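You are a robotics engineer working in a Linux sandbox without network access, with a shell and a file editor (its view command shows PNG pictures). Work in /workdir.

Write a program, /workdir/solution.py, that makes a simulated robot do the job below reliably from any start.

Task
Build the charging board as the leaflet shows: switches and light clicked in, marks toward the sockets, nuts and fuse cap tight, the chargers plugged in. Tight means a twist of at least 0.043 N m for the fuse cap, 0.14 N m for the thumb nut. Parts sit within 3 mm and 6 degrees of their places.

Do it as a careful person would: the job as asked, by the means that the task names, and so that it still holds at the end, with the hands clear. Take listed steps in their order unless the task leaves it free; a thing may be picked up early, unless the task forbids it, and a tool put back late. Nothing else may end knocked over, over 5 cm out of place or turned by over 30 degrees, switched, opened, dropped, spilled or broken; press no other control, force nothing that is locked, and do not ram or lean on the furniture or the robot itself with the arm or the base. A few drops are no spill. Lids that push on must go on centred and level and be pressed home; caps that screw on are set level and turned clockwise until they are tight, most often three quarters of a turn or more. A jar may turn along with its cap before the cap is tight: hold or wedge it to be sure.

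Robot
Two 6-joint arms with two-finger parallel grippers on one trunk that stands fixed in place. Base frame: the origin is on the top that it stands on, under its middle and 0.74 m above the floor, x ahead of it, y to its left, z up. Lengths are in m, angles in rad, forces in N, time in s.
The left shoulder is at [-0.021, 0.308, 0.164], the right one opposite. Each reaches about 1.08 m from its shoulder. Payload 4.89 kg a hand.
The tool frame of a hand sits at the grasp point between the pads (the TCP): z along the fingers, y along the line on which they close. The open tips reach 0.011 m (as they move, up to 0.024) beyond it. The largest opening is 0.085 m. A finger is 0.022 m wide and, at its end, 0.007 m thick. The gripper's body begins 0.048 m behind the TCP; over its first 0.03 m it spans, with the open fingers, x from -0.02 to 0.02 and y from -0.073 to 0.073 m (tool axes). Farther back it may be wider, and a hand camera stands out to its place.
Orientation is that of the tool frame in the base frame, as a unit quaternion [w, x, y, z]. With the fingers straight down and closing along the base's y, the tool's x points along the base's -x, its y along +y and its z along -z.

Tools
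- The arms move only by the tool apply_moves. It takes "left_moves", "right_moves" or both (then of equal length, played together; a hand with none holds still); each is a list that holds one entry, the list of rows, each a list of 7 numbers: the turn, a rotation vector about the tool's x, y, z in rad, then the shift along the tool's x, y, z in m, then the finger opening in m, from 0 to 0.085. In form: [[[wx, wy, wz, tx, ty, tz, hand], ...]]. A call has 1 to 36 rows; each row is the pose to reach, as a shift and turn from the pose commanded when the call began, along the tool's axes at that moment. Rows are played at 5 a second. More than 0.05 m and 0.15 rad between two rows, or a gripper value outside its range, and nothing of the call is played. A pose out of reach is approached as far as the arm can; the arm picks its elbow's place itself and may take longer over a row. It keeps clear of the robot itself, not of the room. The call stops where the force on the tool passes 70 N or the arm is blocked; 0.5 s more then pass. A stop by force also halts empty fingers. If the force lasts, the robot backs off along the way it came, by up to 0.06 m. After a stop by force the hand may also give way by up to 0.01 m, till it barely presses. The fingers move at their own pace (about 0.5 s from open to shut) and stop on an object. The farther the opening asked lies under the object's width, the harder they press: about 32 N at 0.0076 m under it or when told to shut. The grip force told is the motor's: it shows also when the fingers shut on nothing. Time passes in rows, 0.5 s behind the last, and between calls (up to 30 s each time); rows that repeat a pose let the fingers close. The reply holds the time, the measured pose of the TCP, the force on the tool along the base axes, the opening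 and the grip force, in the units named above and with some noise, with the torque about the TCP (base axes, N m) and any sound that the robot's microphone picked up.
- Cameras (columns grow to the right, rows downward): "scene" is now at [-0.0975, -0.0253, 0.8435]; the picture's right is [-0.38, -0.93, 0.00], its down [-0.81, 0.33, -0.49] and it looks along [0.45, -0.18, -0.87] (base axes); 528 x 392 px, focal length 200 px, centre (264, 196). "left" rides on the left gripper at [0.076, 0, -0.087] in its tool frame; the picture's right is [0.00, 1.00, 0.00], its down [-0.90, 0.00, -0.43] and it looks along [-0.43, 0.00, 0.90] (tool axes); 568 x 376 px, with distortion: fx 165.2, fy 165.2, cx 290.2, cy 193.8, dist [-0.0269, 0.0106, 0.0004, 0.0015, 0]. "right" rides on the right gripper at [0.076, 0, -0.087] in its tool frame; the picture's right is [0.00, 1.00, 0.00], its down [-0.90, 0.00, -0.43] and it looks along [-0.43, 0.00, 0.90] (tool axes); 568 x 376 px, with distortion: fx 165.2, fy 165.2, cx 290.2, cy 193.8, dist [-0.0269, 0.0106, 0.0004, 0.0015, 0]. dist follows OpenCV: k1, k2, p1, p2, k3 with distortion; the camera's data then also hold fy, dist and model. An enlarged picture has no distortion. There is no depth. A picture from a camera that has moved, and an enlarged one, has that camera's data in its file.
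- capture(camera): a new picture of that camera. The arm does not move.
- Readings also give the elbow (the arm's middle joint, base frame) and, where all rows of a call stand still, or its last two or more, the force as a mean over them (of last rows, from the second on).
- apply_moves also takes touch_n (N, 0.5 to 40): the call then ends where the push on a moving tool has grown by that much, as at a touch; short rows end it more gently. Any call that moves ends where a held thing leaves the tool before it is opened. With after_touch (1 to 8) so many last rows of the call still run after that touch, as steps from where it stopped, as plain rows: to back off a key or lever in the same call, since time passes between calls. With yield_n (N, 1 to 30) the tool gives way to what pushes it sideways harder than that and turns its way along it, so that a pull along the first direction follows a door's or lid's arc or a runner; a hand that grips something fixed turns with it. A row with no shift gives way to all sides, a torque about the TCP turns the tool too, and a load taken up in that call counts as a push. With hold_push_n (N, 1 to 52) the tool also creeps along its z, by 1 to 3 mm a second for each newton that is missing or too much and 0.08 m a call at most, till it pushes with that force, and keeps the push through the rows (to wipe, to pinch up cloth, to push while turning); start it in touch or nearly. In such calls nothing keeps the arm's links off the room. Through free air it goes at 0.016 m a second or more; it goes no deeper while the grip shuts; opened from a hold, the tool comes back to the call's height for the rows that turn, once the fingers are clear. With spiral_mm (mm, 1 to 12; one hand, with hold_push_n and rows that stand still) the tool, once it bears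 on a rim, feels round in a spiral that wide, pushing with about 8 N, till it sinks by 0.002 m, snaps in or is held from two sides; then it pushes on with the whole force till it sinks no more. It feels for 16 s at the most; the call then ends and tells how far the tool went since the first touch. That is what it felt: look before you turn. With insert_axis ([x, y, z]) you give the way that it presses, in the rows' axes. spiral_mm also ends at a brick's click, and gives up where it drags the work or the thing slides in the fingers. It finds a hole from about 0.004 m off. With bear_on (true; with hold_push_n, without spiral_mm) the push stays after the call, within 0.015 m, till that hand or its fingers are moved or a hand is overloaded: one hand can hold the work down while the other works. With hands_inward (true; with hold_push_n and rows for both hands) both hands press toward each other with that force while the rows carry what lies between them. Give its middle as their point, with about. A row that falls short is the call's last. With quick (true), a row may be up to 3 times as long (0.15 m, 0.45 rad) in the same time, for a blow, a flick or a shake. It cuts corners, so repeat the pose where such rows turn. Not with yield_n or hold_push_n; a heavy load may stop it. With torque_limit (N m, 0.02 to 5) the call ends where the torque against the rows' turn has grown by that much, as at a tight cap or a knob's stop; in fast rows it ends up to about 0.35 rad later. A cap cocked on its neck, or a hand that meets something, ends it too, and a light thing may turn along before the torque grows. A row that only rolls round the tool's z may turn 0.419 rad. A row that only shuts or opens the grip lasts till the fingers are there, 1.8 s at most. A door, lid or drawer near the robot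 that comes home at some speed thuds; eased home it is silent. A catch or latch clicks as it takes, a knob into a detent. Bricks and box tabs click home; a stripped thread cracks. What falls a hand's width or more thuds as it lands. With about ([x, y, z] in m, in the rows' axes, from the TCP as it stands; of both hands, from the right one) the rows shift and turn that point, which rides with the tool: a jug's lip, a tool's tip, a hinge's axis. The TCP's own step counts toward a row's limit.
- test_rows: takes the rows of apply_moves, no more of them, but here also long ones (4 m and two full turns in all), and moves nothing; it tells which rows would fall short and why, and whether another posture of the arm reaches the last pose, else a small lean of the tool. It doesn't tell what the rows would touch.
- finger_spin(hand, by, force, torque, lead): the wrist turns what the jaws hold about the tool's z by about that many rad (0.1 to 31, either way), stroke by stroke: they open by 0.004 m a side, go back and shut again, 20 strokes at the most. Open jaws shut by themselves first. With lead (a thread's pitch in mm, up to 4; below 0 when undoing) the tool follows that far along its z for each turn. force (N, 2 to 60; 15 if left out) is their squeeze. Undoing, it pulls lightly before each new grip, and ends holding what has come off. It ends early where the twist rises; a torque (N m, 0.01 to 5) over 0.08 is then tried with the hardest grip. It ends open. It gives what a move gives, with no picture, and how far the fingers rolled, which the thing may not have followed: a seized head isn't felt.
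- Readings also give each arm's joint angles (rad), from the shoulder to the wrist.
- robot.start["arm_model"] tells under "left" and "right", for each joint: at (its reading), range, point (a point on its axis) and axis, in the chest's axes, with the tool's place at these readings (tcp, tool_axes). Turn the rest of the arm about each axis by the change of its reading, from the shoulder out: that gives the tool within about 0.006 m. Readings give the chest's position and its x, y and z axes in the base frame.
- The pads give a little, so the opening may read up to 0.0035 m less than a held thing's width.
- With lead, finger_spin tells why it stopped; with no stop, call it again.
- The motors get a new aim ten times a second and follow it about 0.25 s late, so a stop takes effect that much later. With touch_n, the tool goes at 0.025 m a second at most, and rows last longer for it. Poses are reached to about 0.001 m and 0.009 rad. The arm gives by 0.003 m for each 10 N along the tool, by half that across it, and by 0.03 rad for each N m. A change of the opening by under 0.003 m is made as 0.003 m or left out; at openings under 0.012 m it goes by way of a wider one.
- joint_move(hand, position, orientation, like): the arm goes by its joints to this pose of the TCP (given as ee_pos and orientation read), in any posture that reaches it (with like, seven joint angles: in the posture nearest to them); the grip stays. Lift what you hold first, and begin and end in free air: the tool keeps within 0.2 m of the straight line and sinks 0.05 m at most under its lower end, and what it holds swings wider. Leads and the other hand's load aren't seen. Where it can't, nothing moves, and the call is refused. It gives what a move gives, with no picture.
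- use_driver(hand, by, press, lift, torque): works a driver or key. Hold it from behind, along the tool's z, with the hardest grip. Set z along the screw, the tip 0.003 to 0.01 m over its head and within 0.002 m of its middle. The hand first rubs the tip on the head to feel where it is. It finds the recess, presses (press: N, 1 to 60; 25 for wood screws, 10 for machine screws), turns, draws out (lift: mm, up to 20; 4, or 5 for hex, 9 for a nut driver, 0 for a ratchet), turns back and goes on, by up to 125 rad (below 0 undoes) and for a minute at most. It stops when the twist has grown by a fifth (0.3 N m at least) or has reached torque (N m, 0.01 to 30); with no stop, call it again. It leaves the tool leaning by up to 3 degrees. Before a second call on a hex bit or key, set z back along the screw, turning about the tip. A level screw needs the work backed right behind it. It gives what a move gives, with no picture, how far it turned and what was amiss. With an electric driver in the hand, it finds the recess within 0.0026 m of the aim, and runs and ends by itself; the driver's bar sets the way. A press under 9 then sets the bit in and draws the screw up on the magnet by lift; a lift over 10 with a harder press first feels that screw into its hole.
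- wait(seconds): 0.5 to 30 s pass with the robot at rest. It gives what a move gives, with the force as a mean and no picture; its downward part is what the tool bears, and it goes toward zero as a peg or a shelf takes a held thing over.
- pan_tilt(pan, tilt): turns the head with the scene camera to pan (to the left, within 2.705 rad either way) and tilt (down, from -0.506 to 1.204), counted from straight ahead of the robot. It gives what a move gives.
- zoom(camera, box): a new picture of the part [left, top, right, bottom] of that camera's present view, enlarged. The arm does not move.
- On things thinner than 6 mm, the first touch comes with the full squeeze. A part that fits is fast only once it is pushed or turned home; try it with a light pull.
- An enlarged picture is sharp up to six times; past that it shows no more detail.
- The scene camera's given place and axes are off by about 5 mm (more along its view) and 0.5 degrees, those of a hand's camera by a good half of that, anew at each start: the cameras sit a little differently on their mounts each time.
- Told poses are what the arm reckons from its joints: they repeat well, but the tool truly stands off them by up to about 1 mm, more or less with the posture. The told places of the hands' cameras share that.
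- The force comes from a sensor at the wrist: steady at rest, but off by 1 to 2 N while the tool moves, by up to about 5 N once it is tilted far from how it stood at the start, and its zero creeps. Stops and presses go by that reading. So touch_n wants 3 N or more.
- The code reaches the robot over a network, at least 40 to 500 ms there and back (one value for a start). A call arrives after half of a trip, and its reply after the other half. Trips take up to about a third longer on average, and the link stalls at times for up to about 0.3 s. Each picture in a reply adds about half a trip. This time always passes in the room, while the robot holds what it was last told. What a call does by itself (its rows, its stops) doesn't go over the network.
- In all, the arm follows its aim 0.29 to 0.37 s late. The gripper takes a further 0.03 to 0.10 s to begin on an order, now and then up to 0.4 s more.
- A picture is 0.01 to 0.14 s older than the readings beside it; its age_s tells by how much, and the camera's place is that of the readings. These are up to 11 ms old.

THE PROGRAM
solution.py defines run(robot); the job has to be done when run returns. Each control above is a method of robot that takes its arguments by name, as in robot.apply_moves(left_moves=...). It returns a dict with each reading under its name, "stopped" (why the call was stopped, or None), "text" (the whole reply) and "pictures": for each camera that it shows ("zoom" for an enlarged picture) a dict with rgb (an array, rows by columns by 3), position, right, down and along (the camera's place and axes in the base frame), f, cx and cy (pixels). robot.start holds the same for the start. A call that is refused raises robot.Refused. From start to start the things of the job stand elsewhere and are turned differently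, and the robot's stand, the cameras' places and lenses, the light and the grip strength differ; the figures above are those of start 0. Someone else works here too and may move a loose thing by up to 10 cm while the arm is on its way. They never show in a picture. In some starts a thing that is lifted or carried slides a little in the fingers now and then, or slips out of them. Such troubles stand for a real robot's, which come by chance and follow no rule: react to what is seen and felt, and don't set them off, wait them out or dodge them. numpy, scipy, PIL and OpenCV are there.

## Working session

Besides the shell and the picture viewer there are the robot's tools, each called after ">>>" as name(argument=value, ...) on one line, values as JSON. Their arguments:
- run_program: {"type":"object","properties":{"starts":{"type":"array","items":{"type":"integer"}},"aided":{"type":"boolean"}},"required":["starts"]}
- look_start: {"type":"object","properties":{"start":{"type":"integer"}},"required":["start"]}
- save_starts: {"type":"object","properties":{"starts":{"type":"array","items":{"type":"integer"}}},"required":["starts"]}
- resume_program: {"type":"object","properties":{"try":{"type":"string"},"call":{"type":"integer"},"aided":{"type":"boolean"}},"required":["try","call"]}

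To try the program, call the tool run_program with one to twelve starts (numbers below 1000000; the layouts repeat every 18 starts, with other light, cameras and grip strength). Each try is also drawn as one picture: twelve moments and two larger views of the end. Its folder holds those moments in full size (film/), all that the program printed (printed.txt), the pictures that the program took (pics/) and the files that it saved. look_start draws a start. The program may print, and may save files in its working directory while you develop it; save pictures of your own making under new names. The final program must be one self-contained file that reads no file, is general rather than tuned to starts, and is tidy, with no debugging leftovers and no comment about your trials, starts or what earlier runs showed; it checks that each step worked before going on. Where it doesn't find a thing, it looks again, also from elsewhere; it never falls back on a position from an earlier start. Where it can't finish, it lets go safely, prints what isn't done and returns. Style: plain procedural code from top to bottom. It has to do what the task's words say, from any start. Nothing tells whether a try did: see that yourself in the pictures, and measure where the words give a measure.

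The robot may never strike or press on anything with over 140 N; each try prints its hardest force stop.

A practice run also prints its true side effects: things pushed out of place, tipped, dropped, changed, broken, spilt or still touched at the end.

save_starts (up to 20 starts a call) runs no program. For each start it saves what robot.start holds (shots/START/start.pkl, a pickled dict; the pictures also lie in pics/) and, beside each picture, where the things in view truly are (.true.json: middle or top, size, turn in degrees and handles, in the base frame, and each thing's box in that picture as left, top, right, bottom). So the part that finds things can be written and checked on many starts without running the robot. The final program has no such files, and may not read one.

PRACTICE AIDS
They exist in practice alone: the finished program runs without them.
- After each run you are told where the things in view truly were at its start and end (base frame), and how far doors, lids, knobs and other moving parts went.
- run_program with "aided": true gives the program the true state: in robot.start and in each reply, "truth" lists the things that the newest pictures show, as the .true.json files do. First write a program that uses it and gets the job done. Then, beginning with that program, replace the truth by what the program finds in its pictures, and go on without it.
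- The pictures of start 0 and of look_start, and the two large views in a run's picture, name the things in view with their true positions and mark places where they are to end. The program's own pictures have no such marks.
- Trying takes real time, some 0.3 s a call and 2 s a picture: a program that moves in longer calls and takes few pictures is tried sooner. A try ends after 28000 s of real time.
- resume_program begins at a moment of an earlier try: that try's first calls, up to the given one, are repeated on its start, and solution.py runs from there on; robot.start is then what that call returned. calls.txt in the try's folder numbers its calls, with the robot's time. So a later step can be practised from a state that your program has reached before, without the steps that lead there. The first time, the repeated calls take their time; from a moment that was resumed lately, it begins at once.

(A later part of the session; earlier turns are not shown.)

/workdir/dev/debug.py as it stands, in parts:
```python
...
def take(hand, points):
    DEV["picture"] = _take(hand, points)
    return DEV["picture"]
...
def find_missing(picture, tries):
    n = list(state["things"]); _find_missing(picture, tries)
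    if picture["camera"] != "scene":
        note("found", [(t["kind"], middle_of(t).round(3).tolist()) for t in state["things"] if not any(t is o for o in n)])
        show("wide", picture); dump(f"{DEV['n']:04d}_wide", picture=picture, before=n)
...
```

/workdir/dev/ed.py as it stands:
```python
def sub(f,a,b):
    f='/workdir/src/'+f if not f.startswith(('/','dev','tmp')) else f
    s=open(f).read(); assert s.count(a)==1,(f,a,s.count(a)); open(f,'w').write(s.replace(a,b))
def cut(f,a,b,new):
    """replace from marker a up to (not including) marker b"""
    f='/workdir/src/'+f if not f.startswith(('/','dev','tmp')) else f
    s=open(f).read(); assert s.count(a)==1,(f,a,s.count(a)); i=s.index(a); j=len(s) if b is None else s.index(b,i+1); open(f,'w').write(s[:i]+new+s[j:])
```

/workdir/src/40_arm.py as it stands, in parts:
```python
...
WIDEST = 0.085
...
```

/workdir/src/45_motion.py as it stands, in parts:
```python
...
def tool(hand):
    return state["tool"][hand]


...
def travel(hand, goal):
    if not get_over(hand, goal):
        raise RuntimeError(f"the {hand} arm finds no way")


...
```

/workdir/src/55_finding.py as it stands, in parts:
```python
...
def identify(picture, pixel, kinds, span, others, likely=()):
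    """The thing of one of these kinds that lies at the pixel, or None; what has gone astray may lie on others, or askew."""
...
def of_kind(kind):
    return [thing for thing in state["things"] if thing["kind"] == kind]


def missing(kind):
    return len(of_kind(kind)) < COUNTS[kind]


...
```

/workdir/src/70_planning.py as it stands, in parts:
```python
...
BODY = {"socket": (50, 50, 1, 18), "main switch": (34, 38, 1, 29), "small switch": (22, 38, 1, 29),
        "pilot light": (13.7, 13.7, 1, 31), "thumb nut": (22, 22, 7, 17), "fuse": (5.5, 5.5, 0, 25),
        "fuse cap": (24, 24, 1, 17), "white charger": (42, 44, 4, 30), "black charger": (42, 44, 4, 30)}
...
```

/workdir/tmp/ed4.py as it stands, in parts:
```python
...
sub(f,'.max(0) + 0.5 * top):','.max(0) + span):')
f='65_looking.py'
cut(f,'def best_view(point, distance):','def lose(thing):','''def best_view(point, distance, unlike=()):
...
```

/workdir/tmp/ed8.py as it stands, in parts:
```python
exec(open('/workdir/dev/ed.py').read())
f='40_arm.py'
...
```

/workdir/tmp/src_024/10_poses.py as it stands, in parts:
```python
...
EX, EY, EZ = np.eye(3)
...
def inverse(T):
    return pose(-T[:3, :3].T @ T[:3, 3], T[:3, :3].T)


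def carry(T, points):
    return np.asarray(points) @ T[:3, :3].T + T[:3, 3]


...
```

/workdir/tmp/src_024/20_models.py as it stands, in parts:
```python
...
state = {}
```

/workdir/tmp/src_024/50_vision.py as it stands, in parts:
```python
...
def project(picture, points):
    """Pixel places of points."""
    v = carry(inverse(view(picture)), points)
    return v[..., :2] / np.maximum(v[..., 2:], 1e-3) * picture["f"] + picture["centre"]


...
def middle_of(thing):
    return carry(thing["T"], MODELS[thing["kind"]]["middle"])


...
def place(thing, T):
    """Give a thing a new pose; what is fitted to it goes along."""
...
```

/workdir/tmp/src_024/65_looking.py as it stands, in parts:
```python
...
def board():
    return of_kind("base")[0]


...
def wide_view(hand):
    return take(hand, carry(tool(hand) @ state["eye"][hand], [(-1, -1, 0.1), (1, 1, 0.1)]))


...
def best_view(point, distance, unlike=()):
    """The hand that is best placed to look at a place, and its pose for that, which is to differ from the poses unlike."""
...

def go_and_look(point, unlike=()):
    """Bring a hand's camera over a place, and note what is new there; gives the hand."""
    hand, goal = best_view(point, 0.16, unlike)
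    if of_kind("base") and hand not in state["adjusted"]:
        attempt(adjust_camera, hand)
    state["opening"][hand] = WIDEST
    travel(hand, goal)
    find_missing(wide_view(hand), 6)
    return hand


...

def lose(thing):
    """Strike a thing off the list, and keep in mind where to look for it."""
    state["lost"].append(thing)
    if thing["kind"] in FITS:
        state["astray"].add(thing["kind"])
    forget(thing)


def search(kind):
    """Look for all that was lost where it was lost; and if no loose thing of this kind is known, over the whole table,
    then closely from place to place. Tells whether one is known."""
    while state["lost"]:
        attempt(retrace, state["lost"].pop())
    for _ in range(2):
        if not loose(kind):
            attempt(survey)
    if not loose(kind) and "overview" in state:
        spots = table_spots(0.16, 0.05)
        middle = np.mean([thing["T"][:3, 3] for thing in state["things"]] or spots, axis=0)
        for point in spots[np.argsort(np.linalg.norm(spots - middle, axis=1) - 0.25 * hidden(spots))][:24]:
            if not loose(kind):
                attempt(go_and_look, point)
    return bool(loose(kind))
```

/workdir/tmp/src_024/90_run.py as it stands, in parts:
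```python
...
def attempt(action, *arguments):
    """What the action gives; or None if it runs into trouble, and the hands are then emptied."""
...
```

```bash
cd /workdir && cat src/50_vision.py
```

```text
# ---------------------------------------------------------------- pictures

POLE = [(np.array([a]), np.array([b]), radius) for a, b, radius in (
    ((0, 0, 0.01), (0, 0, 0.04), 0.056), ((-0.105, 0, 0.097), (0.045, 0, 0.097), 0.033), ((-0.015, 0, 0.1), (-0.14, 0, 0.7), 0.025))]


def told_view(raw):
    """The camera's pose as the robot tells it."""
    axes = np.stack([raw["right"], raw["down"], raw["along"]], axis=1)
    return pose(raw["position"], Rotation.from_matrix(axes).as_matrix())


def view(picture):
    """The camera's true pose, as far as it is known."""
    return picture["told"] @ state["mount"][picture["camera"]]


def project(picture, points):
    """Pixel places of points."""
    v = carry(inverse(view(picture)), points)
    return v[..., :2] / np.maximum(v[..., 2:], 1e-3) * picture["f"] + picture["centre"]


def unproject(picture, pixels, height=0.0):
    """The points at that height that these pixels show."""
    T = view(picture)
    flat = (np.asarray(pixels) - picture["centre"]) / picture["f"]
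    rays = flat @ T[:3, :2].T + T[:3, 2]
    return T[:3, 3] + rays * (height - T[2, 3]) / np.minimum(rays[..., 2:], -0.02)


def robot_depth(picture):
    """For each pixel, how far off it shows the robot itself; far where it does not."""
    balls = [link_balls(POLE)[0]] + [np.column_stack([drum(60, y, (120, 18)), np.full(24, 0.024)]) for y in (-420, 420)]
    for hand in HANDS:
        balls += [link_balls(arm(hand, posture(hand))[1])[0] + (0, 0, 0, 0.012),
                  placed(tool(hand)[None], hand_balls(gap(hand)))[0] + (0, 0, 0, 0.0007 if hand == picture["camera"] else 0.012)]
    balls = np.vstack(balls)
    v = carry(inverse(view(picture)), balls[:, :3])
    reach = np.linalg.norm(v, axis=1)
    depth = np.full(picture["rgb"].shape[:2], 9, np.float32)
    for k in np.argsort(-reach):
        if v[k, 2] > balls[k, 3] + 0.002:
            axis = v[k] / reach[k]
            across = np.cross(axis, EY) / np.linalg.norm(np.cross(axis, EY))
            ring = drum(0, 0, (2000 * balls[k, 3] * reach[k] / np.sqrt(reach[k] ** 2 - balls[k, 3] ** 2), 0))
            rim = carry(view(picture), v[k] + ring[:, :2] @ [across, np.cross(axis, across)])
            cv2.fillConvexPoly(depth, np.clip(project(picture, rim), -9999, 9999).round().astype(np.int32), float(reach[k]))
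    return depth


def prepare(camera, raw):
    """A camera's picture with what the matching needs."""
    picture = {"camera": camera, "told": told_view(raw), "rgb": raw["rgb"], "f": raw["f"],
               "centre": np.array([raw["cx"], raw["cy"]]) - 0.5,
               "root": cv2.GaussianBlur(np.sqrt(raw["rgb"].astype(np.float32)), (0, 0), 0.9)}
    picture["robot"] = robot_depth(picture)
    return picture


def take(hand, points):
    """A picture from a hand's camera, enlarged to show these points."""
    raw = state["robot"].start["pictures"][hand]
    size = np.array(raw["rgb"].shape[1::-1])
    v = carry(inverse(tool(hand) @ state["eye"][hand]), points)
    flat = np.clip(v[:, :2] / np.maximum(v[:, 2:], 0.01), -2, 2)
    pixels = flat * (1 + raw["dist"][0] * np.minimum(np.sum(flat ** 2, axis=1, keepdims=True), 1)) * raw["f"] + (raw["cx"], raw["cy"])
    pixels = np.clip(pixels, 0, size)
    half = size / 2 * np.clip(np.max((np.ptp(pixels, axis=0) + 8) / size), 1 / 6, 0.9)
    middle = np.clip((pixels.min(0) + pixels.max(0)) / 2, half, size - half)
    box = np.concatenate([middle - half, middle + half]).round().astype(int).tolist()
    raw = call("zoom", camera=hand, box=box)["pictures"]["zoom"]
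    note_tool(hand, told_view(raw) @ inverse(state["eye"][hand]))
    return prepare(hand, raw)


def middle_of(thing):
    return carry(thing["T"], MODELS[thing["kind"]]["middle"])


def outline(thing, margin=0.0):
    """Points round a thing."""
    points = carry(thing["T"], MODELS[thing["kind"]]["hull"])
    return (points[:, None] + margin * np.array([EX, -EX, EY, -EY])).reshape(-1, 3) if margin else points


def meet(thing, eye, ways):
    """For rays from eye along these ways: how far off each first meets the thing, and the colour there."""
    model, local, rays = MODELS[thing["kind"]], carry(inverse(thing["T"]), eye), ways @ thing["T"][:3, :3]
    distances, colours = np.full(len(ways), np.inf), np.full(len(ways), GREY)
    for planes, colour, (middle, radius) in zip(model["planes"], model["colours"], model["bounds"]):
        near = np.flatnonzero((middle - local) @ (middle - local) - (rays @ (middle - local)) ** 2 < radius ** 2)
        if not len(near):
            continue
        heights = planes[:, :3] @ local + planes[:, 3]
        closing = -(planes[:, :3] / np.where(np.abs(heights) < 1e-9, 1e-9, heights)[:, None]) @ rays[near].T
        enter, leave = closing[heights > 0].min(0, initial=1e9), closing[heights <= 0].max(0, initial=1e-9)
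        hit = (enter > leave) & (enter * np.minimum(distances[near], 1e6) > 1)
        near = near[hit]
        distances[near], colours[near] = 1 / enter[hit], colour
        if colour == BLACK and hit.any():
            faces = planes[heights > 0][closing[heights > 0][:, hit].argmin(0), :3]
            colours[near[faces @ thing["T"][2, :3] > 0.95]] = GLOSS
        if colour == WINDOW:
            through = local[2] + rays[near, 2] / leave[hit] < FILM * MM
            distances[near], colours[near] = np.where(through, 1e3, 1 / leave[hit]), np.where(through, WINDOW, WALL)
    return distances, colours


def cast(things, eye, targets):
    """For rays from eye through targets: where each first meets a thing, as a share of the way, and the colour there."""
    nearest, colours = np.full(len(targets), np.inf), np.full(len(targets), GREY)
    reach = np.linalg.norm(targets - eye, axis=1)
    ways = (targets - eye) / reach[:, None]
    for thing in things:
        towards = middle_of(thing) - eye
        aimed = np.flatnonzero(towards @ towards - np.maximum(ways @ towards, 0) ** 2 < MODELS[thing["kind"]]["radius"] ** 2)
        if len(aimed):
            distances, seen = meet(thing, eye, ways[aimed])
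            first = distances < nearest[aimed]
            nearest[aimed[first]], colours[aimed[first]] = distances[first], seen[first]
    return nearest / reach, colours


# ---------------------------------------------------------------- fitting things to the edges in pictures

def parts_on(thing):
    return [part for part in state["things"] if part.get("on") is thing]


def visible_edges(picture, thing, others, most=600):
    """The edge samples in view of a thing and of what is fitted to it.

    Gives points and tangents in the thing's frame, and the colour step that is due across each.
    """
    pieces = []
    for part in [thing] + parts_on(thing):
        points, tangents, step = own_edges(picture, part, others, most if part is thing or part["kind"] in LARGE else most // 6)
        frame = inverse(thing["T"]) @ part["T"]
        pieces.append((carry(frame, points), tangents @ frame[:3, :3].T, step))
    return [np.vstack(piece) for piece in zip(*pieces)]


def own_edges(picture, thing, others, most):
    eye, T = view(picture)[:3, 3], thing["T"]
    edges = MODELS[thing["kind"]]["edges"]
    front = [np.sum((edges[:, :3] - carry(inverse(T), eye)) * edges[:, k:k + 3], axis=1) < 0 for k in (6, 9)]
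    edges = edges[(front[0] != front[1]) | (front[0] & (edges[:, 12] > 0))]
    pixels = project(picture, carry(T, edges[:, :3])).round().astype(int)
    inside = np.all((pixels > 4) & (pixels < np.array(picture["rgb"].shape[1::-1]) - 5), axis=1)
    edges, pixels = edges[inside], pixels[inside]
    edges = edges[picture["robot"][pixels[:, 1], pixels[:, 0]] > np.linalg.norm(carry(T, edges[:, :3]) - eye, axis=1)]
    edges = edges[np.linspace(0, len(edges) - 1, min(most, len(edges))).astype(int)]
    points = carry(T, edges[:, :3])
    across = np.cross(points - eye, edges[:, 3:6] @ T[:3, :3].T)
    reach, lengths = np.linalg.norm(points - eye, axis=1), np.linalg.norm(across, axis=1)
    across *= (np.maximum(0.4 * MM, 0.8 * reach / picture["f"]) / np.maximum(lengths, 1e-9))[:, None]
    others = [o for o in others if o is not thing]
    depth, colours = (a.reshape(3, -1) for a in cast([thing] + others, eye, np.vstack([points, points + across, points - across])))
    beside = cast(others, eye, np.vstack([points + 3 * across, points - 3 * across]))[0].reshape(2, -1).min(0)
    keep = ((1 - depth[0]) * reach < 0.6 * MM) & ((1 - beside) * reach < 4 * MM) & (lengths > 0.25 * reach)
    step = np.sqrt(PALETTE[colours[1]]) - np.sqrt(PALETTE[colours[2]])
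    return edges[keep, :3], edges[keep, 3:6], step[keep]


def find_edges(picture, T, edges, reach):
    """For each edge sample: its normal in the picture, the offset along it to the best edge within reach pixels, and its strength."""
    points, tangents, step = edges
    pixels = project(picture, carry(T, points))
    along = project(picture, carry(T, points + 1e-4 * tangents)) - pixels
    normals = along[:, ::-1] * (-1, 1) / np.maximum(np.linalg.norm(along, axis=1, keepdims=True), 1e-9)
    offsets = np.arange(-reach - 1, reach + 1.01, 0.5)
    spots = (pixels + offsets[:, None, None] * normals).astype(np.float32)
    profile = cv2.remap(picture["root"], spots[..., 0], spots[..., 1], cv2.INTER_LINEAR, borderMode=cv2.BORDER_REPLICATE)
    change, size = profile[2:] - profile[:-2], np.linalg.norm(step, axis=1)
    signed, plain = np.sum(change * step, axis=2) / np.maximum(size, 1e-6), np.linalg.norm(change, axis=2)
    strength = np.where(size > 1.5, np.maximum(signed, 0.3 * plain), 0.6 * plain)
    peak = (strength[1:-1] >= strength[:-2]) & (strength[1:-1] > strength[2:])
    merit = np.sqrt(strength[1:-1]) * peak * np.exp(-(offsets[2:-2, None] / reach) ** 2)
    best, n = merit.argmax(0) + 1, np.arange(len(pixels))
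    a, b, c = strength[best - 1, n], strength[best, n], strength[best + 1, n]
    fine = np.clip(0.25 * (a - c) / np.minimum(a - 2 * b + c, -1e-9), -0.25, 0.25)
    return normals, offsets[best + 1] + fine, b * (merit.max(0) > 0)


def edge_terms(picture, thing, edges, reach):
    """The offsets to the picture's edges, their weights, and how they answer to a shift and turn of the thing."""
    normals, offsets, strength = find_edges(picture, thing["T"], edges, reach)
    T, points = view(picture), carry(thing["T"], edges[0])
    v = carry(inverse(T), points)
    slope = np.column_stack([normals, -np.sum(normals * v[:, :2], axis=1) / v[:, 2]]) * picture["f"] / v[:, 2:] @ T[:3, :3].T
    weights = np.minimum(strength / 0.35, 1) * (strength > 0.06) / (1 + (offsets / (0.25 * reach)) ** 2) ** 2 / 4
    of_thing = np.hstack([slope, np.cross(points - thing["T"][:3, 3], slope)])
    of_camera = -np.hstack([slope @ T[:3, :3], np.cross(points - T[:3, 3], slope) @ T[:3, :3]])
    return offsets, weights, of_thing, of_camera


def flat(slide=0.01, swing=0.2):
    """The freedom of a thing that rests on a level top: each row is a likely shift and turn."""
    return np.diag([slide, slide, 0, 0, 0, swing])[[0, 1, 5]]


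def fit(pictures, loose, error, others, mount=0.0):
    """Move things, given as (thing, freedom), till their edges lie on those of the pictures.

    They may be off by error to begin with. With mount, the pictures' camera is set right too.
    """
    bounds = np.cumsum([6 + 3 * len(pictures)] + [len(freedom) for _, freedom in loose])
    total = np.zeros(bounds[-1])
    play_of_mount, wobble = mount * np.array([1, 1, 1, 2, 2, 2]), 0.1 * mount
    for turn_ in range(9):
        normal, pull = np.eye(len(total)), -total
        if turn_ % 3 == 0:
            edges = [[visible_edges(picture, thing, others) for thing, _ in loose] for picture in pictures]
        for i, picture in enumerate(pictures):
            for k, (thing, freedom) in enumerate(loose):
                if len(edges[i][k][0]) < 6:
                    continue
                scale = picture["f"] / np.linalg.norm(thing["T"][:3, 3] - view(picture)[:3, 3])
                reach = np.ceil(np.clip(1.5 * error * scale * 0.65 ** turn_, 2, 40))
                offsets, weights, of_thing, of_camera = edge_terms(picture, thing, edges[i][k], reach)
                terms = np.hstack([of_camera * play_of_mount, of_camera[:, :3] * wobble, of_thing @ freedom.T])
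                which = np.r_[:6, 6 + 3 * i:9 + 3 * i, bounds[k]:bounds[k + 1]]
                normal[np.ix_(which, which)] += terms.T @ (terms * weights[:, None])
                pull[which] += terms.T @ (weights * offsets)
        change = np.linalg.solve(normal, pull)
        total += change
        poses = [nudged(thing["T"], change[bounds[k]:bounds[k + 1]] @ freedom) for k, (thing, freedom) in enumerate(loose)]
        for (thing, _), T in zip(loose, poses):
            place(thing, T)
        if mount:
            camera = pictures[0]["camera"]
            state["mount"][camera] = state["mount"][camera] @ nudged(np.eye(4), change[:6] * play_of_mount)
            for i, picture in enumerate(pictures):
                picture["told"] = picture["told"] @ pose(change[6 + 3 * i:9 + 3 * i] * wobble)


def scan(picture, thing, freedom, step, others):
    """Of all poses within the freedom of a thing, about step apart, the one whose edges the picture shows best."""
    points, tangents, due = visible_edges(picture, thing, others, 400)
    clear = np.linalg.norm(due, axis=1) > 2.5
    if clear.sum() < 12:
        return thing["T"]
    across = np.cross(points - carry(inverse(thing["T"]), view(picture)[:3, 3]), tangents)
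    across *= 0.7 * step / np.linalg.norm(across, axis=1, keepdims=True)
    sides = np.stack([points + across, points - across])[:, clear] @ thing["T"][:3, :3].T
    counts = (np.linalg.norm(freedom * np.repeat([1, MODELS[thing["kind"]]["radius"]], 3), axis=1) / step).astype(int)
    changes = np.stack(np.meshgrid(*(np.arange(-n, n + 1) / max(n, 1) for n in counts)), axis=-1).reshape(-1, len(counts)) @ freedom
    scores = []
    for batch in np.array_split(changes, len(changes) // 1000 + 1):
        turns, places = Rotation.from_rotvec(batch[:, 3:]).as_matrix(), thing["T"][:3, 3] + batch[:, None, :3]
        a, b = (pixels_at(picture["root"], project(picture, side @ turns.transpose(0, 2, 1) + places)) for side in sides)
        scores += list(np.clip(np.sum((a - b) * due[clear], axis=2) / np.sum(due[clear] ** 2, axis=1), -0.1, 0.3).mean(1))
    return nudged(thing["T"], changes[np.argmax(scores)])


def in_view(picture, thing):
    """The share of a thing that the picture shows."""
    points = outline(thing)
    depth = pixels_at(picture["robot"], project(picture, points)[None])[0]
    return np.mean(depth > np.linalg.norm(points - view(picture)[:3, 3], axis=1))


def support(picture, thing, others):
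    """The share of a thing's clear edges that the picture bears out; zero if too few are in view."""
    edges = visible_edges(picture, thing, others)
    clear = np.linalg.norm(edges[2], axis=1) > 2.5
    if clear.sum() < 12:
        return 0.0
    scale = picture["f"] / np.linalg.norm(thing["T"][:3, 3] - view(picture)[:3, 3])
    allowed = max(1.0, max(0.6 * MM, 0.007 * MODELS[thing["kind"]]["radius"]) * scale)
    _, offsets, strength = find_edges(picture, thing["T"], [part[clear] for part in edges], np.ceil(2 * allowed))
    return np.mean((np.abs(offsets) < allowed) & (strength > 0.2))


def place(thing, T):
    """Give a thing a new pose; what is fitted to it goes along."""
    for part in parts_on(thing):
        place(part, T @ inverse(thing["T"]) @ part["T"])
    thing["T"] = T
    for hand, held in state["held"].items():
        if held is thing:
            thing["grip"] = inverse(tool(hand)) @ T
```

```bash
cd /workdir && cat > tmp/ed9.py <<'EOF'
exec(open('/workdir/dev/ed.py').read())
cut('65_looking.py','def go_and_look(','def lose(','''def go_over(point, unlike=()):
    """Bring a hand's camera over a place on the table; gives the hand."""
    hand, goal = best_view(point * (1, 1, 0), 0.16, unlike)
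    if of_kind("base") and hand not in state["adjusted"]:
        attempt(adjust_camera, hand)
    state["opening"][hand] = WIDEST
    travel(hand, goal)
    return hand


def look_round(point):
    """Note what is new round a place."""
    find_missing(wide_view(go_over(point)), 6)


def comb(hand, kind, point):
    """Look in an enlarged picture for a missing part near a point; on the board it stands out too little for a wide one."""
    picture = take(hand, point + 0.11 * np.array([EX, -EX, EY, -EY]))
    found = identify(picture, project(picture, point), [kind], 0.065, state["things"])
    state["things"] += [found] if found else []


def retrace(thing):
    """Look for a thing where it was lost, from several sides; and, if it was lost there, all over the board."""
    kind, point, taken = thing["kind"], middle_of(thing) * (1, 1, 0) + 0.03 * EZ, []
    points = [point] * (3 if thing.get("fell") else 1)
    for base in of_kind("base") if thing.get("fell") else ():
        if np.all(np.abs(carry(inverse(base["T"]), point)[:2]) < (0.25, 0.14)):
            points += list(carry(base["T"], [(x, 0, 0.05) for x in (-0.11, 0, 0.11)]))
    for point in points:
        if missing(kind):
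            hand = go_over(point, taken[-2:])
            taken.append(tool(hand))
            if kind in BODY:
                comb(hand, kind, point)
            find_missing(wide_view(hand), 6)


''')
sub('65_looking.py','attempt(go_and_look, point)','attempt(look_round, point)')
EOF
python tmp/ed9.py && grep -n "go_and_look" -r src dev; ./build.sh dev/debug.py
```

```text
2338 solution.py
```

>>> run_program(starts=[55,57,59,60])

```text
start 55: the program ran to its end; ended at 1297 s after 545 calls; force stops 0; side effects: none; picture: runs/025_start55/film.png
truly, at the start (base frame, m): charging board base middle [0.385, -0.344, 0.026], turned -45.0 degrees; socket module middle [0.243, -0.459, 0.015], turned 111.0 degrees; socket module middle [0.002, -0.113, 0.015], turned 60.0 degrees; socket module middle [0.378, -0.006, 0.015], turned 154.0 degrees; socket module middle [0.119, -0.254, 0.015], turned 151.0 degrees; board cover middle [0.482, -0.225, 0.011], turned -45.0 degrees; fuse middle [0.479, -0.562, 0.017], turned -49.0 degrees; small switch middle [0.295, -0.046, 0.011], turned 99.0 degrees; small switch middle [0.276, 0.03, 0.011], turned -161.0 degrees; small switch middle [0.129, -0.079, 0.011], turned 148.0 degrees; small switch middle [0.191, 0.076, 0.011], turned 40.0 degrees; main switch middle [0.223, -0.173, 0.017], turned -66.0 degrees; pilot light middle [0.593, -0.391, 0.007], turned -133.0 degrees; thumb nut middle [0.462, -0.621, 0.009], turned -7.0 degrees; thumb nut middle [0.225, -0.342, 0.009], turned -97.0 degrees; fuse cap middle [0.678, -0.326, 0.01], turned 69.0 degrees
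truly, at the end (base frame, m): charging board base middle [0.385, -0.344, 0.026], turned -45.0 degrees; socket module middle [0.365, -0.278, 0.033], turned -45.0 degrees; socket module middle [0.493, -0.404, 0.033], turned -45.0 degrees; socket module middle [0.45, -0.362, 0.033], turned -45.0 degrees; board cover middle [0.384, -0.343, 0.047], turned -45.0 degrees; fuse middle [0.325, -0.239, 0.045], turned -15.0 degrees; small switch middle [0.315, -0.328, 0.035], turned -44.0 degrees; small switch middle [0.401, -0.412, 0.035], turned -45.0 degrees; small switch middle [0.358, -0.37, 0.035], turned -45.0 degrees; small switch middle [0.443, -0.454, 0.035], turned -45.0 degrees; main switch middle [0.278, -0.291, 0.035], turned -45.0 degrees; pilot light middle [0.241, -0.265, 0.035], turned -116.0 degrees; thumb nut middle [0.494, -0.458, 0.052], turned -4.0 degrees; thumb nut middle [0.274, -0.229, 0.052], turned -99.0 degrees; fuse cap middle [0.325, -0.239, 0.055], turned 100.0 degrees; phone charger middle [0.365, -0.278, 0.054], turned -45.0 degrees
socket at (-60, 33) mm
socket at (0, 33) mm
socket at (60, 33) mm
socket at (120, 33) mm
main switch at (-112, -37) mm
small switch at (-60, -37) mm
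small switch at (0, -37) mm
small switch at (60, -37) mm
small switch at (120, -37) mm
pilot light at (-157, -45) mm
cover at (0, 0) mm
thumb nut at (-159, 4) mm
thumb nut at (159, -4) mm
fuse at (-115, 33) mm
fuse cap at (-115, 33) mm
white charger at (-60, 33) mm
black charger at (0, 33) mm
black charger at (60, 33) mm
white charger at (120, 33) mm
the board is built

start 57: the program ran to its end; ended at 1517 s after 658 calls; force stops 0; side effects: none; picture: runs/025_start57/film.png
truly, at the start (base frame, m): charging board base middle [0.372, -0.353, 0.026], turned -43.0 degrees; socket module middle [0.157, -0.345, 0.015], turned -100.0 degrees; socket module middle [0.236, 0.064, 0.015], turned 53.0 degrees; socket module middle [0.095, -0.289, 0.015], turned -18.0 degrees; socket module middle [0.265, 0.149, 0.015], turned -59.0 degrees; board cover middle [0.482, -0.225, 0.011], turned -45.0 degrees; small switch middle [0.187, -0.194, 0.011], turned -116.0 degrees; small switch middle [0.339, -0.032, 0.011], turned -8.0 degrees; small switch middle [0.309, -0.081, 0.011], turned 73.0 degrees; small switch middle [0.083, -0.193, 0.011], turned -40.0 degrees; main switch middle [0.102, -0.009, 0.017], turned -169.0 degrees; pilot light middle [0.606, -0.403, 0.007], turned 32.0 degrees; thumb nut middle [0.635, -0.451, 0.009], turned -173.0 degrees; thumb nut middle [0.692, -0.38, 0.009], turned 159.0 degrees; fuse cap middle [0.248, -0.405, 0.01], turned 128.0 degrees; phone charger middle [0.532, -0.71, 0.021], turned 60.0 degrees
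truly, at the end (base frame, m): charging board base middle [0.371, -0.354, 0.026], turned -43.0 degrees; socket module middle [0.393, -0.329, 0.033], turned -43.0 degrees; socket module middle [0.437, -0.369, 0.033], turned -43.0 degrees; socket module middle [0.349, -0.288, 0.033], turned -43.0 degrees; socket module middle [0.481, -0.41, 0.033], turned -43.0 degrees; board cover middle [0.37, -0.353, 0.047], turned -42.0 degrees; small switch middle [0.301, -0.34, 0.035], turned -42.0 degrees; small switch middle [0.389, -0.421, 0.035], turned -42.0 degrees; small switch middle [0.345, -0.38, 0.035], turned -42.0 degrees; small switch middle [0.434, -0.461, 0.035], turned -43.0 degrees; main switch middle [0.263, -0.305, 0.035], turned -43.0 degrees; pilot light middle [0.224, -0.28, 0.035], turned 80.0 degrees; thumb nut middle [0.256, -0.243, 0.052], turned -140.0 degrees; thumb nut middle [0.485, -0.463, 0.052], turned 106.0 degrees; fuse cap middle [0.308, -0.251, 0.055], turned 157.0 degrees; phone charger middle [0.349, -0.288, 0.054], turned -43.0 degrees
socket at (-60, 33) mm
socket at (0, 33) mm
socket at (60, 33) mm
socket at (120, 33) mm
main switch at (-112, -37) mm
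  trouble: the main switch is not where it was seen
  trouble: the main switch is not where it was seen
small switch at (-60, -37) mm
small switch at (0, -37) mm
small switch at (60, -37) mm
small switch at (120, -37) mm
pilot light at (-157, -45) mm
  trouble: the fingers missed the pilot light
  trouble: the pilot light is not where it was seen
cover at (0, 0) mm
thumb nut at (-159, 4) mm
thumb nut at (159, -4) mm
fuse at (-115, 33) mm
fuse cap at (-115, 33) mm
white charger at (-60, 33) mm
black charger at (0, 33) mm
black charger at (60, 33) mm
white charger at (120, 33) mm
the board is built

start 59: the program ran to its end; ended at 1338 s after 560 calls; force stops 0; side effects: none; picture: runs/025_start59/film.png
truly, at the start (base frame, m): charging board base middle [0.365, -0.344, 0.026], turned -45.0 degrees; socket module middle [0.349, 0.006, 0.015], turned -136.0 degrees; socket module middle [0.122, -0.135, 0.015], turned 121.0 degrees; socket module middle [0.092, -0.255, 0.015], turned 175.0 degrees; socket module middle [0.204, -0.427, 0.015], turned -24.0 degrees; board cover middle [0.499, -0.191, 0.011], turned -44.0 degrees; fuse middle [0.528, -0.494, 0.017], turned -39.0 degrees; small switch middle [0.304, -0.054, 0.011], turned 57.0 degrees; small switch middle [0.167, -0.184, 0.011], turned 160.0 degrees; small switch middle [0.197, 0.083, 0.011], turned -13.0 degrees; small switch middle [0.108, -0.033, 0.011], turned 44.0 degrees; main switch middle [0.254, -0.139, 0.017], turned 64.0 degrees; pilot light middle [0.619, -0.367, 0.007], turned -169.0 degrees; thumb nut middle [0.71, -0.387, 0.009], turned 175.0 degrees; thumb nut middle [0.307, -0.449, 0.009], turned -153.0 degrees; fuse cap middle [0.595, -0.476, 0.01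], turned 164.0 degrees
truly, at the end (base frame, m): charging board base middle [0.363, -0.344, 0.026], turned -45.0 degrees; socket module middle [0.472, -0.405, 0.033], turned -45.0 degrees; socket module middle [0.429, -0.362, 0.033], turned -45.0 degrees; socket module middle [0.386, -0.32, 0.033], turned -45.0 degrees; socket module middle [0.344, -0.278, 0.033], turned -45.0 degrees; board cover middle [0.363, -0.343, 0.047], turned -45.0 degrees; fuse middle [0.304, -0.239, 0.045], turned -17.0 degrees; small switch middle [0.336, -0.37, 0.035], turned -45.0 degrees; small switch middle [0.294, -0.327, 0.035], turned -45.0 degrees; small switch middle [0.422, -0.454, 0.035], turned -45.0 degrees; small switch middle [0.379, -0.412, 0.035], turned -45.0 degrees; main switch middle [0.257, -0.291, 0.035], turned -45.0 degrees; pilot light middle [0.219, -0.265, 0.035], turned -106.0 degrees; thumb nut middle [0.473, -0.458, 0.052], turned 143.0 degrees; thumb nut middle [0.252, -0.229, 0.052], turned -106.0 degrees; fuse cap middle [0.304, -0.239, 0.055], turned -139.0 degrees
socket at (-60, 33) mm
socket at (0, 33) mm
socket at (60, 33) mm
socket at (120, 33) mm
main switch at (-112, -37) mm
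small switch at (-60, -37) mm
small switch at (0, -37) mm
small switch at (60, -37) mm
small switch at (120, -37) mm
pilot light at (-157, -45) mm
cover at (0, 0) mm
thumb nut at (-159, 4) mm
thumb nut at (159, -4) mm
fuse at (-115, 33) mm
fuse cap at (-115, 33) mm
white charger at (-60, 33) mm
black charger at (0, 33) mm
  trouble: the black charger is not where it was seen
black charger at (60, 33) mm
white charger at (120, 33) mm
the board is built

start 60: the program ran to its end; ended at 1778 s after 652 calls; force stops 0; side effects: none; picture: runs/025_start60/film.png
truly, at the start (base frame, m): charging board base middle [0.367, -0.346, 0.026], turned -44.0 degrees; socket module middle [0.02, -0.155, 0.015], turned 127.0 degrees; socket module middle [0.135, 0.122, 0.015], turned 18.0 degrees; socket module middle [0.112, -0.234, 0.015], turned 140.0 degrees; socket module middle [0.14, -0.101, 0.015], turned 88.0 degrees; board cover middle [0.492, -0.238, 0.011], turned -47.0 degrees; fuse middle [0.565, -0.492, 0.017], turned -77.0 degrees; small switch middle [0.398, -0.029, 0.011], turned 161.0 degrees; small switch middle [0.26, -0.026, 0.011], turned -94.0 degrees; small switch middle [0.21, -0.458, 0.011], turned 179.0 degrees; small switch middle [0.198, -0.193, 0.011], turned -61.0 degrees; main switch middle [0.153, 0.02, 0.017], turned 177.0 degrees; pilot light middle [0.481, -0.594, 0.007], turned -174.0 degrees; thumb nut middle [0.806, -0.405, 0.009], turned -175.0 degrees; thumb nut middle [0.698, -0.594, 0.009], turned -121.0 degrees; fuse cap middle [0.634, -0.658, 0.01], turned 167.0 degrees
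truly, at the end (base frame, m): charging board base middle [0.366, -0.347, 0.026], turned -44.0 degrees; socket module middle [0.475, -0.405, 0.033], turned -44.0 degrees; socket module middle [0.345, -0.28, 0.033], turned -44.0 degrees; socket module middle [0.432, -0.363, 0.033], turned -44.0 degrees; board cover middle [0.364, -0.346, 0.047], turned -44.0 degrees; fuse middle [0.304, -0.243, 0.045], turned -40.0 degrees; small switch middle [0.383, -0.414, 0.035], turned -44.0 degrees; small switch middle [0.426, -0.455, 0.035], turned -43.0 degrees; small switch middle [0.296, -0.331, 0.035], turned -44.0 degrees; small switch middle [0.339, -0.373, 0.035], turned -44.0 degrees; main switch middle [0.258, -0.295, 0.035], turned -44.0 degrees; pilot light middle [0.22, -0.27, 0.035], turned -179.0 degrees; thumb nut middle [0.477, -0.458, 0.052], turned 129.0 degrees; thumb nut middle [0.253, -0.233, 0.052], turned -113.0 degrees; fuse cap middle [0.304, -0.243, 0.055], turned -146.0 degrees; phone charger middle [0.475, -0.405, 0.054], turned -44.0 degrees
socket at (-60, 33) mm
socket at (0, 33) mm
  trouble: the socket is not where it was seen
socket at (60, 33) mm
socket at (120, 33) mm
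main switch at (-112, -37) mm
small switch at (-60, -37) mm
small switch at (0, -37) mm
small switch at (60, -37) mm
small switch at (120, -37) mm
pilot light at (-157, -45) mm
cover at (0, 0) mm
thumb nut at (-159, 4) mm
thumb nut at (159, -4) mm
fuse at (-115, 33) mm
fuse cap at (-115, 33) mm
white charger at (-60, 33) mm
black charger at (0, 33) mm
  trouble: no hand gets at the black charger
black charger at (60, 33) mm
  trouble: the black charger is not where it was seen
white charger at (120, 33) mm
the board is built
```

```bash
cd /workdir; grep -E "leant|was blocked" runs/025*/log.txt | cut -c1-420; echo; grep -n "PRINT   trouble" runs/025*/log.txt; cat tmp/lg.sh
```

```text
runs/025_start57/log.txt:230:    PRINT   trouble: the main switch is not where it was seen
runs/025_start57/log.txt:243:    PRINT   trouble: the main switch is not where it was seen
runs/025_start57/log.txt:512:    PRINT   trouble: the fingers missed the pilot light
runs/025_start57/log.txt:520:    PRINT   trouble: the pilot light is not where it was seen
runs/025_start59/log.txt:698:    PRINT   trouble: the black charger is not where it was seen
runs/025_start60/log.txt:67:    PRINT   trouble: the socket is not where it was seen
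runs/025_start60/log.txt:816:    PRINT   trouble: no hand gets at the black charger
runs/025_start60/log.txt:897:    PRINT   trouble: the black charger is not where it was seen
#!/bin/bash
# compact log view: lg.sh run from to
awk -v a=${2:-1} -v b=${3:-99999} '/^\[[0-9]+\]/{n=substr($1,2)+0} n>=a && n<=b' /workdir/runs/$1/log.txt | grep -v -E "zoom|test_rows \{[^}]*\}   every|capture|CHECKPOINT" | sed -E "s/ real=[0-9]+//; s/apply_moves \{'(l|r)[a-z]+_moves': ([0-9]+)/\1\2/; s/'//g; s/ +/ /g; s/the commanded pose is now the measured one//g; s/STOP stopped in row ([0-9]+) \([a-z]+ hand\): the force on the tool changed by as much as was asked.*as the tool got/TOUCH row \1/; s/ M=\[[^]]*\]/${M:+&}/" | cut -c1-${W:-230} | head -${N:-80}
```

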